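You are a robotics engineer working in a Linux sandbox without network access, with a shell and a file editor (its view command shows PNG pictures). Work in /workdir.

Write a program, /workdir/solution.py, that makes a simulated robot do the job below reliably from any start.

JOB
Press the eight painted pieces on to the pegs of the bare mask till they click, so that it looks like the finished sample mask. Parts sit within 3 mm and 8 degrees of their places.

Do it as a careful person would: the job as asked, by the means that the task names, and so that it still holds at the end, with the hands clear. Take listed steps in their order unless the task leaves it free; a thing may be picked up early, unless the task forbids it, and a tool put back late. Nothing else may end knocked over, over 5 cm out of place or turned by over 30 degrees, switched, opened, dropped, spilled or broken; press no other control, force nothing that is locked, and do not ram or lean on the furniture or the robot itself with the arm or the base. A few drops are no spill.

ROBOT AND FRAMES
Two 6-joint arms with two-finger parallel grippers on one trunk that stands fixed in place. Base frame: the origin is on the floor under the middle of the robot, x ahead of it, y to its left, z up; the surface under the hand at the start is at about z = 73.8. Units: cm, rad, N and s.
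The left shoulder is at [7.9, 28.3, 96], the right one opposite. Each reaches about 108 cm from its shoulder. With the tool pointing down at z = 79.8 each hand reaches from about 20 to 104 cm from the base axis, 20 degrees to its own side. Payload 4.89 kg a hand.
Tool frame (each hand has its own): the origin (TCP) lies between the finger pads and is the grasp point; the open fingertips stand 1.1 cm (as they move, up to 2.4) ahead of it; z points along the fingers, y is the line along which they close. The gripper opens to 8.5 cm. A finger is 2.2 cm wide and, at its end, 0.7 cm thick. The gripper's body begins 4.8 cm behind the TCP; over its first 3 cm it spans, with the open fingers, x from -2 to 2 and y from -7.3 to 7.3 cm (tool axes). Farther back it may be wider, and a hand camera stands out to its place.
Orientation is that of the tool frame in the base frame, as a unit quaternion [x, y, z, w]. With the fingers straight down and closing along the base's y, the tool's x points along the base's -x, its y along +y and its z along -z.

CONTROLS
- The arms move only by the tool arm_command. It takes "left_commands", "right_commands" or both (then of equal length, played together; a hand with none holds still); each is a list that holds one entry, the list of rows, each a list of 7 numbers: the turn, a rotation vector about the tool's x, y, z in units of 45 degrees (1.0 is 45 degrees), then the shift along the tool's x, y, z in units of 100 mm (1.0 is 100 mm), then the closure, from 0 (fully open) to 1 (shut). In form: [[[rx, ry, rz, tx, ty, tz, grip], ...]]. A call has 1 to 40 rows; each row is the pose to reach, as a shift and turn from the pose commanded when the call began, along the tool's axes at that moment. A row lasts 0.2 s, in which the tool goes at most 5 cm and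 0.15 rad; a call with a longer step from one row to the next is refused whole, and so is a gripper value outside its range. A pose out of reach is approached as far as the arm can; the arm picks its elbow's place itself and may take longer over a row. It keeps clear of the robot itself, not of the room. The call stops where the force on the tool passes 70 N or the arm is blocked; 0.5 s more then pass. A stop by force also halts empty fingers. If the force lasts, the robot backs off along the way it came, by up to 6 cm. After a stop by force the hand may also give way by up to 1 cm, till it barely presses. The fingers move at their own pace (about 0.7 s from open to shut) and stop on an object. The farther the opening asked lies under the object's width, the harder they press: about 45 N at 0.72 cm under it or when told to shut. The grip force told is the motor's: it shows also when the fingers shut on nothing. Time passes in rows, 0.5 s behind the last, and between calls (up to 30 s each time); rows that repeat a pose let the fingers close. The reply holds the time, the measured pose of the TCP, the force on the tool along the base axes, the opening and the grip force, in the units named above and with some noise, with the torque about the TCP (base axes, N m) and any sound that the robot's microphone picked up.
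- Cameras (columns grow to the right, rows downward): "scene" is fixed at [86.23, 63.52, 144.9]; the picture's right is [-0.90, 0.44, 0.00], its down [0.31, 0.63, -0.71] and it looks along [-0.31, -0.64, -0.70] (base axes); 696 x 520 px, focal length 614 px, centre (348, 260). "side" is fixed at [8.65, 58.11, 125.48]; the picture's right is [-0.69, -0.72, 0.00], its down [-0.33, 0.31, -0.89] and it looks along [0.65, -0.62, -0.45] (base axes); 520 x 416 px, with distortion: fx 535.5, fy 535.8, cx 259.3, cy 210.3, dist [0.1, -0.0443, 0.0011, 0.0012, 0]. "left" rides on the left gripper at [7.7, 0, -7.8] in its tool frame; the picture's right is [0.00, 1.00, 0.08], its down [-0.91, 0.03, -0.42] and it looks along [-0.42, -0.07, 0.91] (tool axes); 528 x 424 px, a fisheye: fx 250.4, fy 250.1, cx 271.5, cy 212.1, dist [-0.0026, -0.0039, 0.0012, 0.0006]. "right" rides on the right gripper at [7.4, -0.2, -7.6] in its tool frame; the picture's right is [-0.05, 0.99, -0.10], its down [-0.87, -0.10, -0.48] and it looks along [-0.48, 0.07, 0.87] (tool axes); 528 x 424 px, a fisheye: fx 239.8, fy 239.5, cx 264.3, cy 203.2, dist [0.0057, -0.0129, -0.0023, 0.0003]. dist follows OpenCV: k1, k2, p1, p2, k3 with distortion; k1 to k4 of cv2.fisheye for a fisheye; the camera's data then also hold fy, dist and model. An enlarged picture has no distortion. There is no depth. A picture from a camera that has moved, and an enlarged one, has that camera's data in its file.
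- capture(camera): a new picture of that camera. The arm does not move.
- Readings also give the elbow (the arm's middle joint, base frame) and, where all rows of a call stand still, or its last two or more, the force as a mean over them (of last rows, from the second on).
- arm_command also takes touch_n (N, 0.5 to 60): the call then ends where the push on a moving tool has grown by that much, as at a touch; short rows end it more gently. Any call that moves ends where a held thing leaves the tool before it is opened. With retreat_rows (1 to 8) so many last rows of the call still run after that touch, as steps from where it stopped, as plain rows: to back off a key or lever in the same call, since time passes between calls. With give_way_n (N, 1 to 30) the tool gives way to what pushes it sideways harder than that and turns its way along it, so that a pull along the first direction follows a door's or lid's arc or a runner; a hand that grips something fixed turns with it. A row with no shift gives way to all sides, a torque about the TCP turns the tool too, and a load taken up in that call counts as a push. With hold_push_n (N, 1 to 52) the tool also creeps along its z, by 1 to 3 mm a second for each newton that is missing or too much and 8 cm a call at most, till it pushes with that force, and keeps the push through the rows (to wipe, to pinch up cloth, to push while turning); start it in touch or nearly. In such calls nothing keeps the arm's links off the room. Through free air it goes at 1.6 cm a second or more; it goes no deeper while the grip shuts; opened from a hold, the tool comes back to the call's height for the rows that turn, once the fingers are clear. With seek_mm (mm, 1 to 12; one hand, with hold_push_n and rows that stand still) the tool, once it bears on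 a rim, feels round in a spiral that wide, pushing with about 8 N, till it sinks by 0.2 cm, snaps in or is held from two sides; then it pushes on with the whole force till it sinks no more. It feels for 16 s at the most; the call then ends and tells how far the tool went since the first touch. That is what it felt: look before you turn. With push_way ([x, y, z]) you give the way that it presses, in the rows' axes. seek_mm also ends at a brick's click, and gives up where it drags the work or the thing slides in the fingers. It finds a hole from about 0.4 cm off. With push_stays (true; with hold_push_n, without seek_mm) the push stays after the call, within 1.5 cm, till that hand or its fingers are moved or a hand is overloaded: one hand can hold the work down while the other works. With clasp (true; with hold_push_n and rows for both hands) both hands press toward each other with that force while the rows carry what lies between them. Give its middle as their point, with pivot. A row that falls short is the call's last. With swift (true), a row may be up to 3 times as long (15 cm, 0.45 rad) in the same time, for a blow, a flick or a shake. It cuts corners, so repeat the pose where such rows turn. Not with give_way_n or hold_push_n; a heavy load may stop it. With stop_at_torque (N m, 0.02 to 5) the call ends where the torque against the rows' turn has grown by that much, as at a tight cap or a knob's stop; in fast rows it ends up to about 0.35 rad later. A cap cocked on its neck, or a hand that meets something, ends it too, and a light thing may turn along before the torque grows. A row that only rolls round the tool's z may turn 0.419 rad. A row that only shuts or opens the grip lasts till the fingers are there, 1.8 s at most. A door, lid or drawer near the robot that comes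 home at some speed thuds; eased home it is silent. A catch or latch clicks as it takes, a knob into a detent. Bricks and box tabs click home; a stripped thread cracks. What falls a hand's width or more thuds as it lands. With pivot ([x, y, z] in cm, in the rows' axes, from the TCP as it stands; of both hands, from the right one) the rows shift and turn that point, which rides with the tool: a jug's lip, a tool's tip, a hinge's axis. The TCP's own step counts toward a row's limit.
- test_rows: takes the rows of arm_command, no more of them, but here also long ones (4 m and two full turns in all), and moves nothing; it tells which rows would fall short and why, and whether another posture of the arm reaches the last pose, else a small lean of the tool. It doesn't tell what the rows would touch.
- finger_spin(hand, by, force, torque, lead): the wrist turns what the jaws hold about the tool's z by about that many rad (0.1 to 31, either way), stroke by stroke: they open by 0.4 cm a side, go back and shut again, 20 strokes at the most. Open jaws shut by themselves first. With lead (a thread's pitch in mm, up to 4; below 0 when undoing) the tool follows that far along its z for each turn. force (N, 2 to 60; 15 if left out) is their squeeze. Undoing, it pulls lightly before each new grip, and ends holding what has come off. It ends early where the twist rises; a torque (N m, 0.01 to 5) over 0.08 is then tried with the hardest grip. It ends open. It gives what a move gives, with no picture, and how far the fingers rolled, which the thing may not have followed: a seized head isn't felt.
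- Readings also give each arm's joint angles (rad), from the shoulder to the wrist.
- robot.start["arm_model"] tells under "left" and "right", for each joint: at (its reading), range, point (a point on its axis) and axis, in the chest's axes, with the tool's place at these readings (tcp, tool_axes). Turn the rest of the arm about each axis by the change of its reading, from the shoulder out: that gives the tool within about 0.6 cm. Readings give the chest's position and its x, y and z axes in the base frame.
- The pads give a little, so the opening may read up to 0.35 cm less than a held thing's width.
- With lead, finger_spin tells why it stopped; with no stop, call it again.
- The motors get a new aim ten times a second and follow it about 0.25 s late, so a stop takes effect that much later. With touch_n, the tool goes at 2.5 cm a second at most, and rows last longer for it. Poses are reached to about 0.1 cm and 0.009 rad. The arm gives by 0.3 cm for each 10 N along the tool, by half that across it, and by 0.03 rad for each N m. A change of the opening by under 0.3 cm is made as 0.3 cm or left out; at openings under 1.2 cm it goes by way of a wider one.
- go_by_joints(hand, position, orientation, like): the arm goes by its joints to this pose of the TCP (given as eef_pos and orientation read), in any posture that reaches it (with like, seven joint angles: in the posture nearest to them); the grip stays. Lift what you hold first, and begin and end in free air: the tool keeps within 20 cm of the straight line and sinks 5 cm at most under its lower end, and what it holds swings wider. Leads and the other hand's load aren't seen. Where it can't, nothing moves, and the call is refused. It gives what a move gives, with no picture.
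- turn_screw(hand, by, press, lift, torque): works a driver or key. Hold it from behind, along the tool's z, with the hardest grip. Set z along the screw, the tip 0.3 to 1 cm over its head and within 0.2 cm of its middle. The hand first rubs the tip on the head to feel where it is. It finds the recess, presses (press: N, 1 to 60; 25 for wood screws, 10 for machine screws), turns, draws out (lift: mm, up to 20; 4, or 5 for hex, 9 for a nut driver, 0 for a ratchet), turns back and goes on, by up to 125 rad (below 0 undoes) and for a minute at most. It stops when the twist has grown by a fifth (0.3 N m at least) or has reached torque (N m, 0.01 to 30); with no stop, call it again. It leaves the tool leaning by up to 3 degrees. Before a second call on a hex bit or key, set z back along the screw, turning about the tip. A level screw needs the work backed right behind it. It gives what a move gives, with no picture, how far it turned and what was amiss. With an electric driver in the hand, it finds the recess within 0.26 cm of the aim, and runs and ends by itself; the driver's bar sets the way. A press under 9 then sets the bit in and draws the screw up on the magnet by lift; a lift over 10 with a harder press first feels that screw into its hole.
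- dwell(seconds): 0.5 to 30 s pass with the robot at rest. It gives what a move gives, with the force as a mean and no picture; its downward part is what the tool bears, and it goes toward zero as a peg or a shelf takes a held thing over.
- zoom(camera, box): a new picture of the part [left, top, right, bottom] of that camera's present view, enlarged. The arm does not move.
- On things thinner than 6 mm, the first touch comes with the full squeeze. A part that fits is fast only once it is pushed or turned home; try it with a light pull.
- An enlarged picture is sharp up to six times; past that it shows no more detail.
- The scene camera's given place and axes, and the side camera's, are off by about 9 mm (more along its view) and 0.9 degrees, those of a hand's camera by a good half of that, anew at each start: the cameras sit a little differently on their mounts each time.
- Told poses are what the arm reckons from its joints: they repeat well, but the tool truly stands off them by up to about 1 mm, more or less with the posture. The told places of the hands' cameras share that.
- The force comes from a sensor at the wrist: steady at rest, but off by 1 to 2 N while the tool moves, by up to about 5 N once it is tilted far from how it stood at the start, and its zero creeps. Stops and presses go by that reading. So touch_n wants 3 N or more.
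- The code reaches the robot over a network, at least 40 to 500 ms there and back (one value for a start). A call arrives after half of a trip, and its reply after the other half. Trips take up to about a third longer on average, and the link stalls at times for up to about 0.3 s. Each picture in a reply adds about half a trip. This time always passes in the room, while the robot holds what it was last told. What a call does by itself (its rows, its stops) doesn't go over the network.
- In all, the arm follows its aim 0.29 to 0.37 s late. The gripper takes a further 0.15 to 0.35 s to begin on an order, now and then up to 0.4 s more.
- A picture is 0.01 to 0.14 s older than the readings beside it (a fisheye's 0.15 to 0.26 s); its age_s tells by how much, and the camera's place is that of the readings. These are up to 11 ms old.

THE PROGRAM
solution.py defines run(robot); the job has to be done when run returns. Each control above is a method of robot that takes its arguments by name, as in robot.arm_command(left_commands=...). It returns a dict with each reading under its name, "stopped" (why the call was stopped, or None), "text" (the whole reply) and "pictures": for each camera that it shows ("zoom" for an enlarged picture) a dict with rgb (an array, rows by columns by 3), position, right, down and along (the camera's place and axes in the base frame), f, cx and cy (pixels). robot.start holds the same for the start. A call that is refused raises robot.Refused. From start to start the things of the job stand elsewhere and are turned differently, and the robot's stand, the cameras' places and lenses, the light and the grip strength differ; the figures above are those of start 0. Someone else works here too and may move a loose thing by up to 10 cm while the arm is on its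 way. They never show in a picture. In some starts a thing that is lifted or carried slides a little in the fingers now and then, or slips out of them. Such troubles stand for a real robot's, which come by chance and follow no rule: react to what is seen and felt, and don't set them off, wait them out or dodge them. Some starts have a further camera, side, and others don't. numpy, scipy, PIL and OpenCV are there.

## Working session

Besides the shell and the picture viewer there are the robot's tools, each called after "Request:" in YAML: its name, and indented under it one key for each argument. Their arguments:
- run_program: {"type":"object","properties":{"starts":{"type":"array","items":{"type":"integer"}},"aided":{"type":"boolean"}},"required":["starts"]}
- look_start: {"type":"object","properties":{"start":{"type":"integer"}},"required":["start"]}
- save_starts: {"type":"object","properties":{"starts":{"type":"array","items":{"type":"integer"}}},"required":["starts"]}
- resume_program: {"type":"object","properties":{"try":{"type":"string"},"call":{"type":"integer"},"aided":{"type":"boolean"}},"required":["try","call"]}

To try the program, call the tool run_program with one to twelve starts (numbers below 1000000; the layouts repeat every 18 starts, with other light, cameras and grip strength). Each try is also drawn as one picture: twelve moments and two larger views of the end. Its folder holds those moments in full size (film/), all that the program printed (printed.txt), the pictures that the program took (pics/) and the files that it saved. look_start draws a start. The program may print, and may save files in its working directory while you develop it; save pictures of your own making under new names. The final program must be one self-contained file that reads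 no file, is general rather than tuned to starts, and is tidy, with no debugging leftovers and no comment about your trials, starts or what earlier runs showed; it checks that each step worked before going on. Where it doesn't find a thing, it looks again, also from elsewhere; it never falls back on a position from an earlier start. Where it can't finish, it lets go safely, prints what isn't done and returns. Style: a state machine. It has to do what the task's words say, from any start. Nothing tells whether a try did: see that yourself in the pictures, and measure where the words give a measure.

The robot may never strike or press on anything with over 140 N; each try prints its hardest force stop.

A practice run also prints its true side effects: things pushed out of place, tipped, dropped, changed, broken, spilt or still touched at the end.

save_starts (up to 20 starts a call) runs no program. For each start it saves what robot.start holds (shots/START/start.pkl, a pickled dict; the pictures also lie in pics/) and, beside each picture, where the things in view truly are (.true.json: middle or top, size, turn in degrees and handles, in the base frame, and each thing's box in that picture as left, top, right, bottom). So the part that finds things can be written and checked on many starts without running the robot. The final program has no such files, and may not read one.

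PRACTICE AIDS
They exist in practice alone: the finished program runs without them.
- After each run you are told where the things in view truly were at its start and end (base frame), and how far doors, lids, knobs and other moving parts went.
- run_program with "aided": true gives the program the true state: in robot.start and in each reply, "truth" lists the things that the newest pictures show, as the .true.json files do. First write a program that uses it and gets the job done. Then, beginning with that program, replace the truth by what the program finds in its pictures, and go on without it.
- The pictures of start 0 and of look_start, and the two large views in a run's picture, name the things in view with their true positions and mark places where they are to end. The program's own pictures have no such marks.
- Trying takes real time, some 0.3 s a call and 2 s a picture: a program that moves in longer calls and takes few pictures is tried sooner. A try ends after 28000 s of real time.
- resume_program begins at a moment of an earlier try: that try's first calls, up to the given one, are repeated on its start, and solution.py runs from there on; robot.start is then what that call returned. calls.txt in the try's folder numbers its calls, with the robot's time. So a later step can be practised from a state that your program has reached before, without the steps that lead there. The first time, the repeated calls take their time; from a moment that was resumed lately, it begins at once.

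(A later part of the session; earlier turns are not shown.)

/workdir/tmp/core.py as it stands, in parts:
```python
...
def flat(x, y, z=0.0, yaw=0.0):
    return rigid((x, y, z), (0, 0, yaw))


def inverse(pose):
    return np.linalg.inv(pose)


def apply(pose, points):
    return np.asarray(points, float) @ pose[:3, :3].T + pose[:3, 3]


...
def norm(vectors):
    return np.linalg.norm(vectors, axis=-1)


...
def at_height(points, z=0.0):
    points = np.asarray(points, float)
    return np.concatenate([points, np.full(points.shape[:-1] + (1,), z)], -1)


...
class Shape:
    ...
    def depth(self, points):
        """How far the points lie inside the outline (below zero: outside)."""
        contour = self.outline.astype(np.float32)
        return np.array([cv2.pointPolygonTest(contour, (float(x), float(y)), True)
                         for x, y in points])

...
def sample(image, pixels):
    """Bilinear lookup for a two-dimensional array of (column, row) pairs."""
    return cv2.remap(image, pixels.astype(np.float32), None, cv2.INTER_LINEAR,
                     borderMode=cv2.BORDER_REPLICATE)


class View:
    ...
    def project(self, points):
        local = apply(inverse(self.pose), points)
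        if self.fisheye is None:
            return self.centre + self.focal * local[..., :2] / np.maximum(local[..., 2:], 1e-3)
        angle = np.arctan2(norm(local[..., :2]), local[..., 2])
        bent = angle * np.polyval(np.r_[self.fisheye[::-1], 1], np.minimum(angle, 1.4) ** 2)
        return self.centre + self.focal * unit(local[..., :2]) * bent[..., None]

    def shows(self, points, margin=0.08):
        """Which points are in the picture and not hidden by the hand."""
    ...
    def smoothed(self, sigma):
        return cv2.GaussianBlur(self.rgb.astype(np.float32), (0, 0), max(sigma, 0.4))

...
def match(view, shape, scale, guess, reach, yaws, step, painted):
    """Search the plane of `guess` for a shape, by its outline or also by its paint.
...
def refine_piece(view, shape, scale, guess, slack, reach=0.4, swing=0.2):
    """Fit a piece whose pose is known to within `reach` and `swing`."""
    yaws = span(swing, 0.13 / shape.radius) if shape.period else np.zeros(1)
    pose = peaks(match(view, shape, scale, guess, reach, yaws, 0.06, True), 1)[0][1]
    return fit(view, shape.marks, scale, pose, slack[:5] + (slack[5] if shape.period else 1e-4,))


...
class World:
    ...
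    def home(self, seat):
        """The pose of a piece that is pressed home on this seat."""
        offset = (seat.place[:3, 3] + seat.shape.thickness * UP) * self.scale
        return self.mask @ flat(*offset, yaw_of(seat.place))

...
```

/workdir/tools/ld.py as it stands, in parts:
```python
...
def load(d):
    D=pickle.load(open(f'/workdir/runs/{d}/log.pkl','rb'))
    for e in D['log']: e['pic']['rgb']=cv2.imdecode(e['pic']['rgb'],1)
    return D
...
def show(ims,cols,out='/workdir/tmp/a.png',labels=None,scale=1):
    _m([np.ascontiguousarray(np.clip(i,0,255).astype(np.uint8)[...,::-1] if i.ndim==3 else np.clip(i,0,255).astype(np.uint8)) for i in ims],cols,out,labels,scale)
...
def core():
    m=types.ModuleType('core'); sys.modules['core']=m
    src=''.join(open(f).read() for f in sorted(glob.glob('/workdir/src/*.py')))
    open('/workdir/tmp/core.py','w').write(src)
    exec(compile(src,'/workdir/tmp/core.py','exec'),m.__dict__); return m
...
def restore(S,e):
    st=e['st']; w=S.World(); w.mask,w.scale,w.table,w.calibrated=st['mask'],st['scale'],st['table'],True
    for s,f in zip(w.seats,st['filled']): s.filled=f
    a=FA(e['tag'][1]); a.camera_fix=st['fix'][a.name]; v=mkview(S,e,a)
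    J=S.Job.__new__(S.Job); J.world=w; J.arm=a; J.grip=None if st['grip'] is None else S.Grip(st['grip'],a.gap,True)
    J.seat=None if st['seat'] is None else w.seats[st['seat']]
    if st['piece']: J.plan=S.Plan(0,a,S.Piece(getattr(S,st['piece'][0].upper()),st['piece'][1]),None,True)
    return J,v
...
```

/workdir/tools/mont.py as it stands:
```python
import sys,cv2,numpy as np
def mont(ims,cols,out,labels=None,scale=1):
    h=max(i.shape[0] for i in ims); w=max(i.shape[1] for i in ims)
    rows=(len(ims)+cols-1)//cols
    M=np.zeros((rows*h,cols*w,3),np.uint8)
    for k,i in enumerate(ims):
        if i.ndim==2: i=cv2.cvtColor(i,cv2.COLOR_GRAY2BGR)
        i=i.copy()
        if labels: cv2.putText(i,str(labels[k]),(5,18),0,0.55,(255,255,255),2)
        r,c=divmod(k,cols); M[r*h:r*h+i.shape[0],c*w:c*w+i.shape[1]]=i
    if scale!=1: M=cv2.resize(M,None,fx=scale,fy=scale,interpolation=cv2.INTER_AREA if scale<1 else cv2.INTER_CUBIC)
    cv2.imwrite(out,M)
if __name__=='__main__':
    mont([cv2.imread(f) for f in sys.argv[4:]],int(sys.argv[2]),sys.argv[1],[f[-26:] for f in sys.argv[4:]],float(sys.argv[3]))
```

View /workdir/tmp/a.png

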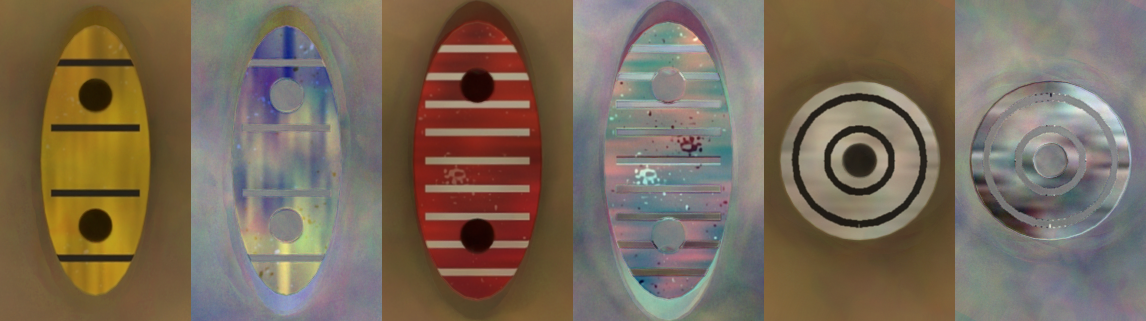

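Request:
run_program:
  starts: [11,12,13,14,15,16,17,18]

```text
start 11: the program ran to its end; ended at 574 s after 294 calls; force stops 0; side effects: none; picture: runs/013_start11/film.png
truly, at the start (base frame, cm): bare mask middle [57.7, 13.3, 75.7], turned -60.0 degrees; mask nose middle [76.7, 19.5, 75.2], turned 121.0 degrees; mask eye middle [83.2, 5.4, 75.0], turned 96.0 degrees; mask eye middle [90.4, 37.1, 75.0], turned -74.0 degrees; mask brow middle [60.1, -6.9, 75.0], turned 69.0 degrees; mask mouth middle [68.7, 39.2, 75.0], turned -86.0 degrees; mask ear middle [78.5, 29.7, 75.0], turned -27.0 degrees; mask ear middle [91.0, 42.8, 75.0], turned 41.0 degrees; mask crest middle [72.4, -4.8, 75.0], turned 90.0 degrees; green tag middle [69.0, -24.1, 76.3], turned 15.0 degrees; orange tag middle [71.2, -32.6, 76.3], turned 15.0 degrees; drying board middle [76.9, -26.6, 75.3], turned -75.0 degrees; red tag middle [82.5, -20.6, 76.3], turned 15.0 degrees; brown paint bottle middle [77.4, 42.4, 79.3], turned 33.0 degrees; thumb nut middle [72.1, -43.4, 75.0], turned -125.0 degrees; blue tag middle [84.7, -29.1, 76.3], turned -165.0 degrees
truly, at the end (base frame, cm): 
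All eight pieces are pressed home.

start 12: the program ran to its end; ended at 566 s after 297 calls; force stops 0; side effects: none; picture: runs/013_start12/film.png
truly, at the start (base frame, cm): bare mask middle [60.9, 9.9, 74.9], turned 107.0 degrees; mask nose middle [74.0, -5.4, 74.4], turned 46.0 degrees; mask eye middle [97.1, -11.6, 74.1], turned -177.0 degrees; mask eye middle [84.2, 12.9, 74.1], turned -42.0 degrees; mask brow middle [43.0, 39.8, 74.1], turned -22.0 degrees; mask mouth middle [76.4, 32.6, 74.1], turned 28.0 degrees; mask ear middle [72.8, -12.9, 74.1], turned -98.0 degrees; mask ear middle [67.7, -19.5, 74.1], turned -94.0 degrees; mask crest middle [80.1, -0.1, 74.1], turned 70.0 degrees; green tag middle [65.2, -28.4, 75.2], turned 5.0 degrees; orange tag middle [65.9, -36.6, 75.2], turned 5.0 degrees; drying board middle [72.1, -32.0, 74.3], turned -85.0 degrees; red tag middle [78.3, -27.4, 75.2], turned 5.0 degrees; blue tag middle [78.9, -35.6, 75.2], turned -175.0 degrees; sample mask middle [98.3, 16.0, 87.6], turned -85.0 degrees
truly, at the end (base frame, cm): bare mask middle [60.8, 9.9, 74.9], turned 107.0 degrees; mask nose middle [62.0, 10.3, 76.1], turned -73.0 degrees; mask eye middle [57.8, 13.0, 75.8], turned -158.0 degrees; mask eye middle [60.1, 5.6, 75.8], turned -39.0 degrees; mask brow middle [55.4, 8.2, 75.8], turned 107.0 degrees; mask mouth middle [68.0, 12.1, 75.8], turned -73.0 degrees; mask ear middle [63.0, 1.4, 75.8], turned -73.0 degrees; mask ear middle [57.7, 18.1, 75.8], turned -73.0 degrees; mask crest middle [51.4, 7.0, 75.8], turned 107.0 degrees; orange tag middle [65.9, -36.6, 75.2], turned 5.0 degrees; thumb nut middle [66.6, -46.6, 74.1], turned -122.0 degrees; green tag middle [65.2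, -28.4, 75.2], turned 5.0 degrees
carry was cut short: stopped in row 5 (right hand): the held thing left the tool; the commanded pose is now the measured one
All eight pieces are pressed home.

start 13: the program ran to its end; ended at 739 s after 337 calls; force stops 0; side effects: none; picture: runs/013_start13/film.png
truly, at the start (base frame, cm): bare mask middle [79.0, 14.3, 75.8], turned -87.0 degrees; mask nose middle [70.0, 35.1, 75.3], turned 114.0 degrees; mask eye middle [62.3, -5.7, 75.0], turned 169.0 degrees; mask eye middle [62.2, -12.4, 75.0], turned -69.0 degrees; mask brow middle [82.5, -10.2, 75.0], turned -116.0 degrees; mask mouth middle [99.5, 37.7, 75.0], turned -66.0 degrees; mask ear middle [77.4, 42.9, 75.0], turned 41.0 degrees; mask ear middle [78.6, -21.1, 75.0], turned 77.0 degrees; mask crest middle [58.0, 18.9, 75.0], turned 46.0 degrees; brown paint bottle middle [57.4, -31.3, 79.4], turned 108.0 degrees; glue bottle middle [75.4, 58.4, 83.2], turned 92.0 degrees; green tag middle [77.9, -29.1, 76.3], turned -3.0 degrees; ink cube middle [46.2, 71.8, 75.4], turned -113.0 degrees; orange tag middle [77.4, -37.5, 76.3], turned -3.0 degrees; washi tape middle [59.0, 76.1, 75.5], turned -105.0 degrees
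truly, at the end (base frame, cm): bare mask middle [79.2, 14.3, 75.8], turned -87.0 degrees; mask nose middle [78.0, 14.3, 77.0], turned -87.0 degrees; mask eye middle [80.9, 18.1, 76.7], turned -129.0 degrees; mask eye middle [81.3, 10.7, 76.7], turned -51.0 degrees; mask brow middle [84.6, 14.6, 76.7], turned -87.0 degrees; mask mouth middle [72.1, 14.0, 76.7], turned 93.0 degrees; mask ear middle [79.2, 22.7, 76.7], turned 93.0 degrees; mask ear middle [80.1, 6.0, 76.7], turned -87.0 degrees; mask crest middle [88.5, 14.8, 76.7], turned -87.0 degrees; brown paint bottle middle [57.4, -31.3, 79.4], turned 108.0 degrees; ink cube middle [46.2, 71.8, 75.4], turned -113.0 degrees
truly, parts that move: kit box right front ear turns from 90 (shut) to 0 (open) degrees: -0 at the start, -0 to -0 on the way, -0 at the end; kit box right side turns from 90 (shut) to 0 (open) degrees: 0 at the start, 0 to 0 on the way, 0 at the end; kit box right back ear turns from 90 (shut) to 0 (open) degrees: 0 at the start, 0 to 0 on the way, 0 at the end
carry was cut short: stopped in row 5 (right hand): the held thing left the tool; the commanded pose is now the measured one
All eight pieces are pressed home.

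start 14: the program ran to its end; ended at 495 s after 256 calls; force stops 0; side effects: none; picture: runs/013_start14/film.png
truly, at the start (base frame, cm): bare mask middle [71.5, 2.0, 75.1], turned -126.0 degrees; mask nose middle [81.5, 27.3, 74.7], turned -117.0 degrees; mask eye middle [67.7, -29.2, 74.4], turned -33.0 degrees; mask eye middle [67.2, 39.5, 74.4], turned -33.0 degrees; mask brow middle [66.9, 26.6, 74.4], turned -100.0 degrees; mask mouth middle [55.9, 23.9, 74.4], turned -90.0 degrees; mask ear middle [74.8, -17.6, 74.4], turned 48.0 degrees; mask ear middle [61.1, -18.0, 74.4], turned 5.0 degrees; mask crest middle [85.4, -18.4, 74.4], turned -50.0 degrees; green tag middle [62.5, -38.4, 75.6], turned -4.0 degrees; glue bottle middle [52.5, 50.0, 82.6], turned 176.0 degrees; red tag middle [75.4, -39.3, 75.6], turned -4.0 degrees; drying board middle [68.6, -42.9, 74.6], turned -94.0 degrees; orange tag middle [61.9, -46.5, 75.6], turned -4.0 degrees; blue tag middle [74.8, -47.4, 75.6], turned 176.0 degrees; green paint bottle middle [71.6, 52.2, 78.7], turned -1.0 degrees
truly, at the end (base frame, cm): bare mask middle [71.6, 2.1, 75.1], turned -126.0 degrees; mask nose middle [70.7, 2.7, 76.3], turned -125.0 degrees; mask eye middle [75.2, 3.9, 76.0], turned -39.0 degrees; mask eye middle [71.0, -2.0, 76.0], turned -39.0 degrees; mask brow middle [75.9, -1.1, 76.0], turned -126.0 degrees; mask mouth middle [65.9, 6.1, 76.0], turned 54.0 degrees; mask ear middle [76.8, 8.5, 76.0], turned 54.0 degrees; mask ear middle [67.2, -4.9, 76.0], turned -126.0 degrees; mask crest middle [79.1, -3.3, 76.0], turned -126.0 degrees; glue bottle middle [52.5, 50.0, 82.6], turned 176.0 degrees; orange tag middle [61.9, -46.5, 75.6], turned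 -4.0 degrees; green tag middle [62.5, -38.4, 75.6], turned -4.0 degrees; green paint bottle middle [71.6, 52.2, 78.7], turned -1.0 degrees; thumb nut middle [66.1, -57.7, 74.5], turned -71.0 degrees; drying board middle [68.6, -42.9, 74.6], turned -94.0 degrees
All eight pieces are pressed home.

start 15: the program ran to its end; ended at 547 s after 293 calls; force stops 0; side effects: none; picture: runs/013_start15/film.png
truly, at the start (base frame, cm): bare mask middle [61.4, 11.8, 75.3], turned -97.0 degrees; mask nose middle [58.8, 47.6, 74.8], turned 113.0 degrees; mask eye middle [89.9, 3.6, 74.5], turned -106.0 degrees; mask eye middle [80.9, -7.3, 74.5], turned -107.0 degrees; mask brow middle [86.6, 13.0, 74.5], turned -60.0 degrees; mask mouth middle [82.6, 33.0, 74.5], turned 76.0 degrees; mask ear middle [86.7, 46.0, 74.5], turned -79.0 degrees; mask ear middle [82.8, 23.0, 74.5], turned 114.0 degrees; mask crest middle [76.7, -13.8, 74.5], turned -136.0 degrees; green paint bottle middle [64.1, -12.5, 78.8], turned -113.0 degrees; green tag middle [73.0, -26.9, 75.8], turned 4.0 degrees
truly, at the end (base frame, cm): bare mask middle [61.4, 11.9, 75.3], turned -96.0 degrees; mask nose middle [60.3, 12.0, 76.5], turned -96.0 degrees; mask eye middle [63.8, 15.4, 76.2], turned -68.0 degrees; mask eye middle [63.0, 7.9, 76.2], turned -99.0 degrees; mask brow middle [67.0, 11.3, 76.2], turned -96.0 degrees; mask mouth middle [54.2, 12.7, 76.2], turned -96.0 degrees; mask ear middle [62.9, 20.4, 76.2], turned -97.0 degrees; mask ear middle [61.0, 3.3, 76.2], turned 84.0 degrees; mask crest middle [71.0, 10.8, 76.2], turned -96.0 degrees; ink cube middle [45.5, 69.9, 74.9], turned -64.0 degrees
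truly, parts that move: kit box right back ear turns from 90 (shut) to 0 (open) degrees: 0 at the start, 0 to 0 on the way, 0 at the end; kit box right side turns from 90 (shut) to 0 (open) degrees: 0 at the start, 0 to 0 on the way, 0 at the end
carry was cut short: stopped in row 4 (right hand): the held thing left the tool; the commanded pose is now the measured one
All eight pieces are pressed home.

start 16: the program ran to its end; ended at 614 s after 255 calls; force stops 0; side effects: none; picture: runs/013_start16/film.png
truly, at the start (base frame, cm): bare mask middle [74.1, 9.0, 76.3], turned -68.0 degrees; mask nose middle [67.3, -22.4, 75.8], turned -19.0 degrees; mask eye middle [96.4, 27.7, 75.5], turned -110.0 degrees; mask eye middle [65.2, 39.5, 75.5], turned -129.0 degrees; mask brow middle [57.5, 38.9, 75.5], turned 70.0 degrees; mask mouth middle [65.8, -7.0, 75.5], turned 93.0 degrees; mask ear middle [84.8, 38.9, 75.5], turned -7.0 degrees; mask ear middle [89.7, -16.6, 75.5], turned -144.0 degrees; mask crest middle [82.4, -7.3, 75.5], turned 106.0 degrees; green tag middle [67.2, -34.9, 76.7], turned 18.0 degrees; red tag middle [79.6, -30.8, 76.7], turned 18.0 degrees; drying board middle [74.7, -36.8, 75.7], turned -72.0 degrees; orange tag middle [69.8, -42.7, 76.7], turned 18.0 degrees; blue tag middle [82.2, -38.6, 76.7], turned -162.0 degrees
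truly, at the end (base frame, cm): bare mask middle [74.2, 8.9, 76.3], turned -70.0 degrees; mask nose middle [73.1, 8.5, 77.4], turned -70.0 degrees; mask eye middle [77.3, 6.0, 77.1], turned -45.0 degrees; mask eye middle [74.7, 13.1, 77.1], turned -95.0 degrees; mask brow middle [79.4, 10.8, 77.1], turned -70.0 degrees; mask mouth middle [67.4, 6.4, 77.1], turned 110.0 degrees; mask ear middle [71.8, 17.1, 77.1], turned -70.0 degrees; mask ear middle [77.6, 1.1, 77.1], turned -70.0 degrees; mask crest middle [83.2, 12.2, 77.1], turned -70.0 degrees; thumb nut middle [64.0, -54.1, 75.5], turned -73.0 degrees; green tag middle [67.2, -34.9, 76.7], turned 18.0 degrees; washi tape middle [48.9, 72.2, 75.9], turned 54.0 degrees; orange tag middle [69.8, -42.7, 76.7], turned 18.0 degrees
All eight pieces are pressed home.

start 17: the program ran to its end; ended at 781 s after 332 calls; force stops 0; side effects: none; picture: runs/013_start17/film.png
truly, at the start (base frame, cm): 
truly, at the end (base frame, cm): bare mask middle [82.0, -19.8, 74.9], turned -121.0 degrees; mask nose middle [81.1, -19.3, 76.0], turned -120.0 degrees; mask eye middle [81.8, -23.9, 75.7], turned -128.0 degrees; mask eye middle [85.5, -17.7, 75.7], turned -65.0 degrees; mask brow middle [84.1, 15.1, 74.1], turned -88.0 degrees; mask mouth middle [76.1, -16.3, 75.7], turned 59.0 degrees; mask ear middle [78.3, -27.1, 75.7], turned -120.0 degrees; mask ear middle [86.7, -13.0, 75.7], turned 60.0 degrees; mask crest middle [68.2, 12.7, 74.1], turned -137.0 degrees; green tag middle [67.5, -59.0, 75.4], turned -1.0 degrees
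Not done: brow (not fitted), crest (not fitted)

start 18: the program ran to its end; ended at 552 s after 313 calls; force stops 0; side effects: none; picture: runs/013_start18/film.png
truly, at the start (base frame, cm): bare mask middle [72.0, -5.9, 75.2], turned -89.0 degrees; mask nose middle [77.4, 10.9, 74.7], turned -161.0 degrees; mask eye middle [73.5, 24.2, 74.4], turned 135.0 degrees; mask eye middle [65.9, -37.7, 74.4], turned -101.0 degrees; mask brow middle [86.0, 20.7, 74.4], turned 125.0 degrees; mask mouth middle [70.3, -27.4, 74.4], turned 128.0 degrees; mask ear middle [62.1, 32.4, 74.4], turned 125.0 degrees; mask ear middle [74.4, -22.9, 74.4], turned 118.0 degrees; mask crest middle [52.9, -23.0, 74.4], turned 125.0 degrees; ink cube middle [48.7, 56.5, 74.7], turned -129.0 degrees; washi tape middle [67.4, 57.9, 74.7], turned -45.0 degrees
truly, at the end (base frame, cm): bare mask middle [72.1, -6.0, 75.2], turned -89.0 degrees; mask nose middle [70.9, -6.1, 76.4], turned -89.0 degrees; mask eye middle [74.3, -9.9, 76.1], turned 106.0 degrees; mask eye middle [74.1, -2.1, 76.1], turned -70.0 degrees; mask brow middle [77.9, -5.9, 76.1], turned -89.0 degrees; mask mouth middle [64.6, -6.2, 76.1], turned -89.0 degrees; mask ear middle [72.4, 2.8, 76.1], turned 92.0 degrees; mask ear middle [72.9, -14.9, 76.1], turned 91.0 degrees; mask crest middle [82.1, -5.8, 76.1], turned -89.0 degrees; ink cube middle [48.7, 56.5, 74.7], turned -129.0 degrees; green tag middle [61.8, -50.7, 75.7], turned 9.0 degrees; orange tag middle [63.1, -59.3, 75.7], turned 9.0 degrees; thumb nut middle [54.5, -69.0, 74.4], turned -111.0 degrees; washi tape middle [67.4, 57.9, 74.7], turned -45.0 degrees
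truly, parts that move: kit box right lid wing turns from 90 (shut) to 0 (open) degrees: 0 at the start, 0 to 0 on the way, 0 at the end; kit box right back ear turns from 90 (shut) to 0 (open) degrees: 0 at the start, 0 to 0 on the way, 0 at the end; kit box right side turns from 90 (shut) to 0 (open) degrees: 0 at the start, 0 to 0 on the way, 0 at the end
All eight pieces are pressed home.
```

```bash
cd /workdir && python3 tools/rep.py s 13; python3 tools/rep.py n 13_12 0 999 330 | grep -i nose; python3 tools/rep.py n 13_17 0 999 600 | grep -E "CHOOSE|FIND_P" | head -14
```

```text
013_start12 SmKf EY:gcRSmf EY:+ EY:+ BR:+ CR:+ MO:+ NO:+ EA:+ EA:+ F. [('0.999', '73.384', '0.091')] snap 31 31 12 12 22 12 22 12 ['24'] 
013_start15 SmKf EY:+ EY:+ BR:+ CR:gcRSmf CR:+ MO:+ NO:+ EA:+ EA:+ F. [('0.98', '73.662', '0.145')] snap 12 12 - 12 22 8 12 12 ['23'] 
013_start16 SmKf EY:+ EY:+ BR:+ CR:+ MO:+ NO:+ EA:+ EA:+ F. [('0.972', '74.822', '0.093')] snap 12 12 39 22 8 22 22 39 ['17'] 
013_start14 SmKf EY:+ EY:+ BR:+ CR:+ MO:+ NO:+ EA:+ EA:+ F. [('0.939', '73.734', '0.114')] snap - - 31 22 12 8 31 22 ['17'] 
013_start18 SmKf EY:+ EY:gRSmf EY:+ BR:+ CR:+ MO:+ NO:+ EA:+ EA:+ F. [('1.009', '73.687', '0.092')] snap 12 22 12 12 - - 31 39 ['26'] 
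013_start13 SmKf EY:+ EY:+ BR:gD BR:+ CR:+ NO:+ EA:+ EA:gD EA:gcRSmf EA:+ MO:gD MO:+ F. [('0.951', '74.382', '0.078')] snap 12 12 31 22 22 31 39 - ['30'] 
013_start17 SmKf EY:+ EY:+ MO:+ NO:+ EA:+ EA:+ BR:gD BR:gD BR:gD BR:gD BR:gD BR:gD BR:gD BR:gD BR:gD BR:gD BR:gD BR:gD . [('0.935', '73.502', '0.096')] snap 39 39 39 22 22 22 ['30'] 
013_start11 SmKf EY:+ EY:+ BR:gRSmf BR:+ CR:+ MO:+ NO:+ EA:+ EA:+ F. [('0.947', '74.234', '0.084')] snap 31 22 12 22 12 22 12 22 ['24'] 
3 FIND_PIECES | find ear q 0.991 [67.62 -19.59 74.63] [0. 0. -4.1] | find ear q 0.922 [72.75 -12.98 74.63] [0. -0. 172.3] | find eye q 0.916 [97.05 -11.65 74.63] [0. 0. -0.] | find nose q 0.91 [73.89 -5.42 75.26] [-0. 0. 136.3] | find crest q 0.858 [80.5 -0.33 74.62] [-0. 0. 70.1] | find eye q 0.892 [84.13 12.82 74.65] [0. 0. 0.] 
11 FIND_PIECES eye | find brow q 0.9 [42.97 39.73 74.5] [0. 0. -22.4] | find mouth q 0.907 [76.37 32.51 74.7] [0. -0. 27.7] | find eye q 0.916 [84.17 12.86 74.66] [0. 0. -0.] | find crest q 0.853 [80.54 -0.4 74.63] [0. -0. 70.] | find nose q 0.833 [73.94 -5.47 75.27] [0. 0. -43.7] | find eye q 0.922 [88.85 -7.9 74.64] [-0. 0. 0.] |
57 CHOOSE mouth | plan nose [73.9 -5.5] cost 0.249 right w 2.642 lean 0.0 spare 15.548 roll -2.06 direct
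58 APPROACH nose | refine nose q 0.889 d [-0.11 0.07 0.01] [-0. 0. 0.]
59 GRASP nose
60 CARRY nose
61 ALIGN nose | track q 0.597 255 d [-0.01 -0.02 -0.07] [0. -0. -0.1] | track q 0.822 212 d [-0. 0.05 0.05] [-0. 0. 0.1] | refine nose q 0.946 d [0.21 0.09 0.02] [-0.1 -0.6 -0.3]
62 SET_ON nose
63 INSPECT nose | track q 0.863 258 d [0.03 0.02 0.03] [-0. -0. 0.] | refine nose q 0.833 d [-0.07 -0. 0.06] [-0. -0.2 0.1]
64 PRESS nose | #238 HEARD snap
65 INSPECT nose | track q 0.86 246 d [-0.01 0. 0.05] [-0. -0. -0.] | refine nose q 0.84 d [-0.06 -0. -0.07] [-0.1 -0.2 0.1]
66 CHOOSE nose | plan ear [72.7 -13.] cost 0.106 right w 2.197 lean 0.0 spare 20.008 roll 0.359 direct
3 FIND_PIECES | find brow q 0.945 [84.11 17.73 74.57] [0. 0. -87.] | find crest q 0.89 [67.93 13.12 74.64] [-0. -0. -136.6] | find eye q 0.904 [95.48 -1.63 74.66] [-0. 0. 0.] | find mouth q 0.887 [85.83 -7.06 74.71] [0. 0. 145.2] | find ear q 0.948 [65.13 -13.46 74.68] [0. -0. 124.9] | find nose q 0.951 [84.97 -36.22 75.22] [0. 0. -20.4] | find eye q 0.904 [73.74 -40.59 74.67] [0. 0. -0.] | find ear q 0.914 [58.77 -42.47 74.64] [-0. 0. 48.2]
4 CHOOSE | plan eye [95.5 -1.6] cost 0.98 right w 2.988 lean 0.36 spare 2.435 roll 2.624 direct
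13 CHOOSE eye | plan eye [73.7 -40.6] cost 0.092 right w 2.988 lean 0.0 spare 25.126 roll 0.083 direct
22 CHOOSE eye | plan brow [84.1 17.7] cost 1.594 left w 1.587 lean 0.24 spare 8.134 roll 1.304 DETOUR | plan mouth [85.8 -7.1] cost 0.229 right w 2.424 lean 0.0 spare 5.479 roll 0.865 direct
31 CHOOSE mouth | plan brow [84.1 17.7] cost 1.593 left w 1.587 lean 0.24 spare 8.134 roll 1.304 DETOUR | plan nose [85. -36.2] cost 0.305 right w 2.515 lean 0.12 spare 16.346 roll 0.268 direct
40 CHOOSE nose | plan brow [84.1 17.7] cost 1.593 left w 1.587 lean 0.24 spare 8.134 roll 1.304 DETOUR | plan ear [65.1 -13.5] cost 0.183 right w 2.058 lean 0.0 spare 27.254 roll 1.206 direct
49 CHOOSE ear | plan brow [84.1 17.7] cost 1.6 left w 1.587 lean 0.24 spare 8.134 roll 1.304 DETOUR | plan ear [58.8 -42.5] cost 0.178 right w 2.058 lean 0.0 spare 40.428 roll -1.106 direct
58 CHOOSE ear | plan brow [84.1 17.7] cost 1.592 left w 1.587 lean 0.24 spare 8.134 roll 1.304 DETOUR
62 CHOOSE brow | plan brow [84.2 17.1] cost 1.59 left w 1.587 lean 0.12 spare 9.081 roll 1.34 DETOUR
66 CHOOSE brow | plan brow [84.2 15.1] cost 1.478 left w 1.587 lean 0.12 spare 8.357 roll 1.317 DETOUR
70 CHOOSE brow | plan brow [84.1 15.1] cost 1.478 left w 1.587 lean 0.12 spare 8.438 roll 1.32 DETOUR
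74 CHOOSE brow | plan brow [84. 15.1] cost 1.478 left w 1.587 lean 0.12 spare 8.548 roll 1.316 DETOUR
78 CHOOSE brow | plan brow [84.2 15.1] cost 1.478 left w 1.587 lean 0.12 spare 8.421 roll 1.325 DETOUR
82 CHOOSE brow | plan brow [84.1 15.2] cost 1.478 left w 1.587 lean 0.12 spare 8.501 roll 1.321 DETOUR
```

View /workdir/runs/013_start12/film.png

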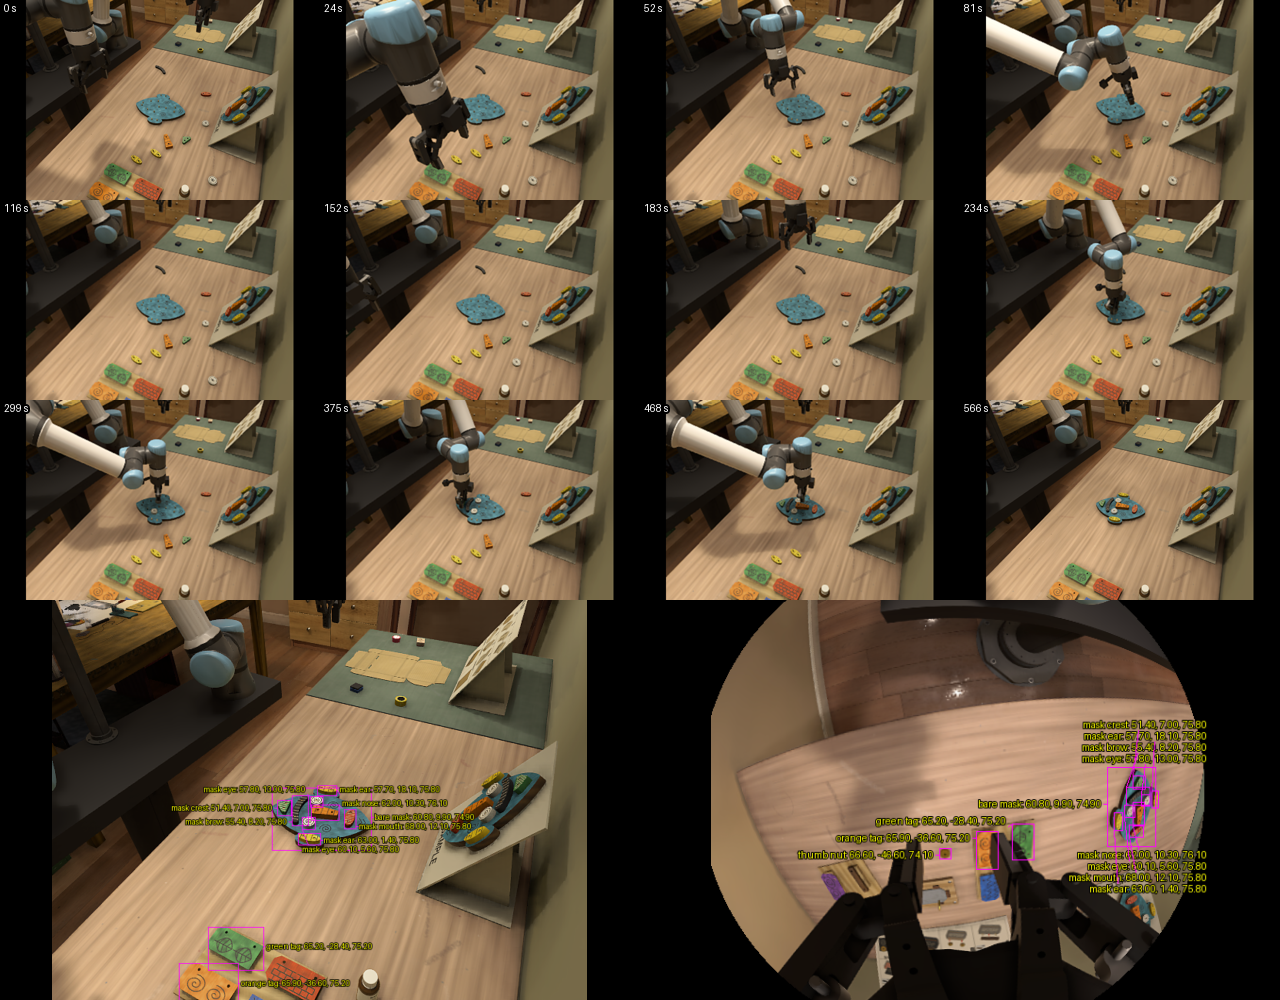

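```bash
cd /workdir && cat > dev/t_nose.py <<'EOF'
import sys,json,glob; sys.path.insert(0,'/workdir/tools')
from ld import *
S=core(); N=S.NOSE; ims=[]; labs=[]; R=[]
flip=S.flat(0,0,yaw=np.pi)
own=N.plain[N.depth(-N.plain)<-0.1]; core_=N.plain[N.depth(-N.plain)>0.1]
print(len(own),len(core_))
for d in sorted(glob.glob('runs/01[123]*')):
    d=d[5:]; D=load(d); s=int(d.split('start')[1])%18; out=[]
    first=[e for e in D['log'] if e['state']=='approach' and e['st']['piece'][0]=='nose'][0]['st']['piece'][1]
    for e in D['log']:
        if e['tag'][0]!='zoom' or e['state'] not in('find_pieces','approach','align','inspect'): continue
        if e['state']!='find_pieces' and e['st']['piece'][0]!='nose': continue
        J,v=restore(S,e); w=J.world
        if e['state']=='find_pieces':
            g=first
            if np.abs(v.project(g[:3,3])/v.size-.5).max()>.25: continue
        elif e['state']=='approach': g=J.plan.piece.pose
        elif e['state']=='align': g=v.tool@S.inverse(J.grip.pose)
        else: g=w.home(J.seat)
        if d=='013_start12': g=g@flip
        f=S.refine_piece(v,N,w.scale,g,S.HELD,.8)
        if f.quality<.6: continue
        f2=S.refine_piece(v,N,w.scale,g@flip,S.HELD,.8)
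        m=[x[0] for x in S.match(v,N,w.scale,f.pose,0,[0,np.pi],.06,True)]
        im=np.log(v.smoothed(1.5)+12)
        def col(p):
            P=S.apply(f.pose,S.at_height(p)*w.scale); return S.sample(im,v.project(P)[None])[0][v.shows(P)]
        c=np.median(col(core_),0); a,b=[S.norm(col(p)-c).mean() for p in(own,-own)]
        out.append('%s q%.2f/%.2f m%.2f/%.2f w%.2f/%.2f'%(e['state'][:2],f.quality,f2.quality,*m,a,b)); R.append((e['state'],f.quality-f2.quality,m[0]-m[1],b/a,d))
        if e['state']=='find_pieces' and d=='013_start12' or b/a<2.5 or m[0]-m[1]<.04: ims.append(v.rgb); labs.append(d[9:]+out[-1])
for st in('find_pieces','approach','align','inspect'):
    a=np.array([r[1:4] for r in R if r[0]==st]); print(st,len(a)); print(np.sort(a,0)[:6].T,np.median(a,0))
show([cv2.resize(i,(380,380)) for i in ims[:9]],3,labels=labs[:9])
EOF
python3 dev/t_nose.py
```

```text
16 115
find_pieces 34
[[0.035 0.062 0.062 0.069 0.076 0.076]
 [0.102 0.133 0.135 0.143 0.157 0.159]
 [1.676 1.944 3.238 3.84  4.339 4.491]] [0.101 0.227 7.357]
approach 19
[[0.076 0.097 0.097 0.097 0.097 0.104]
 [0.054 0.063 0.111 0.113 0.153 0.158]
 [0.763 0.848 1.799 1.895 2.082 2.132]] [0.111 0.238 2.889]
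align 18
[[0.025 0.046 0.088 0.09  0.09  0.092]
 [0.173 0.177 0.193 0.21  0.221 0.264]
 [1.317 1.41  1.451 1.472 1.598 1.693]] [0.107 0.307 2.078]
inspect 36
[[0.049 0.056 0.056 0.069 0.069 0.069]
 [0.248 0.28  0.285 0.314 0.333 0.345]
 [1.493 1.699 2.575 2.71  2.989 3.214]] [0.101 0.434 3.926]
```

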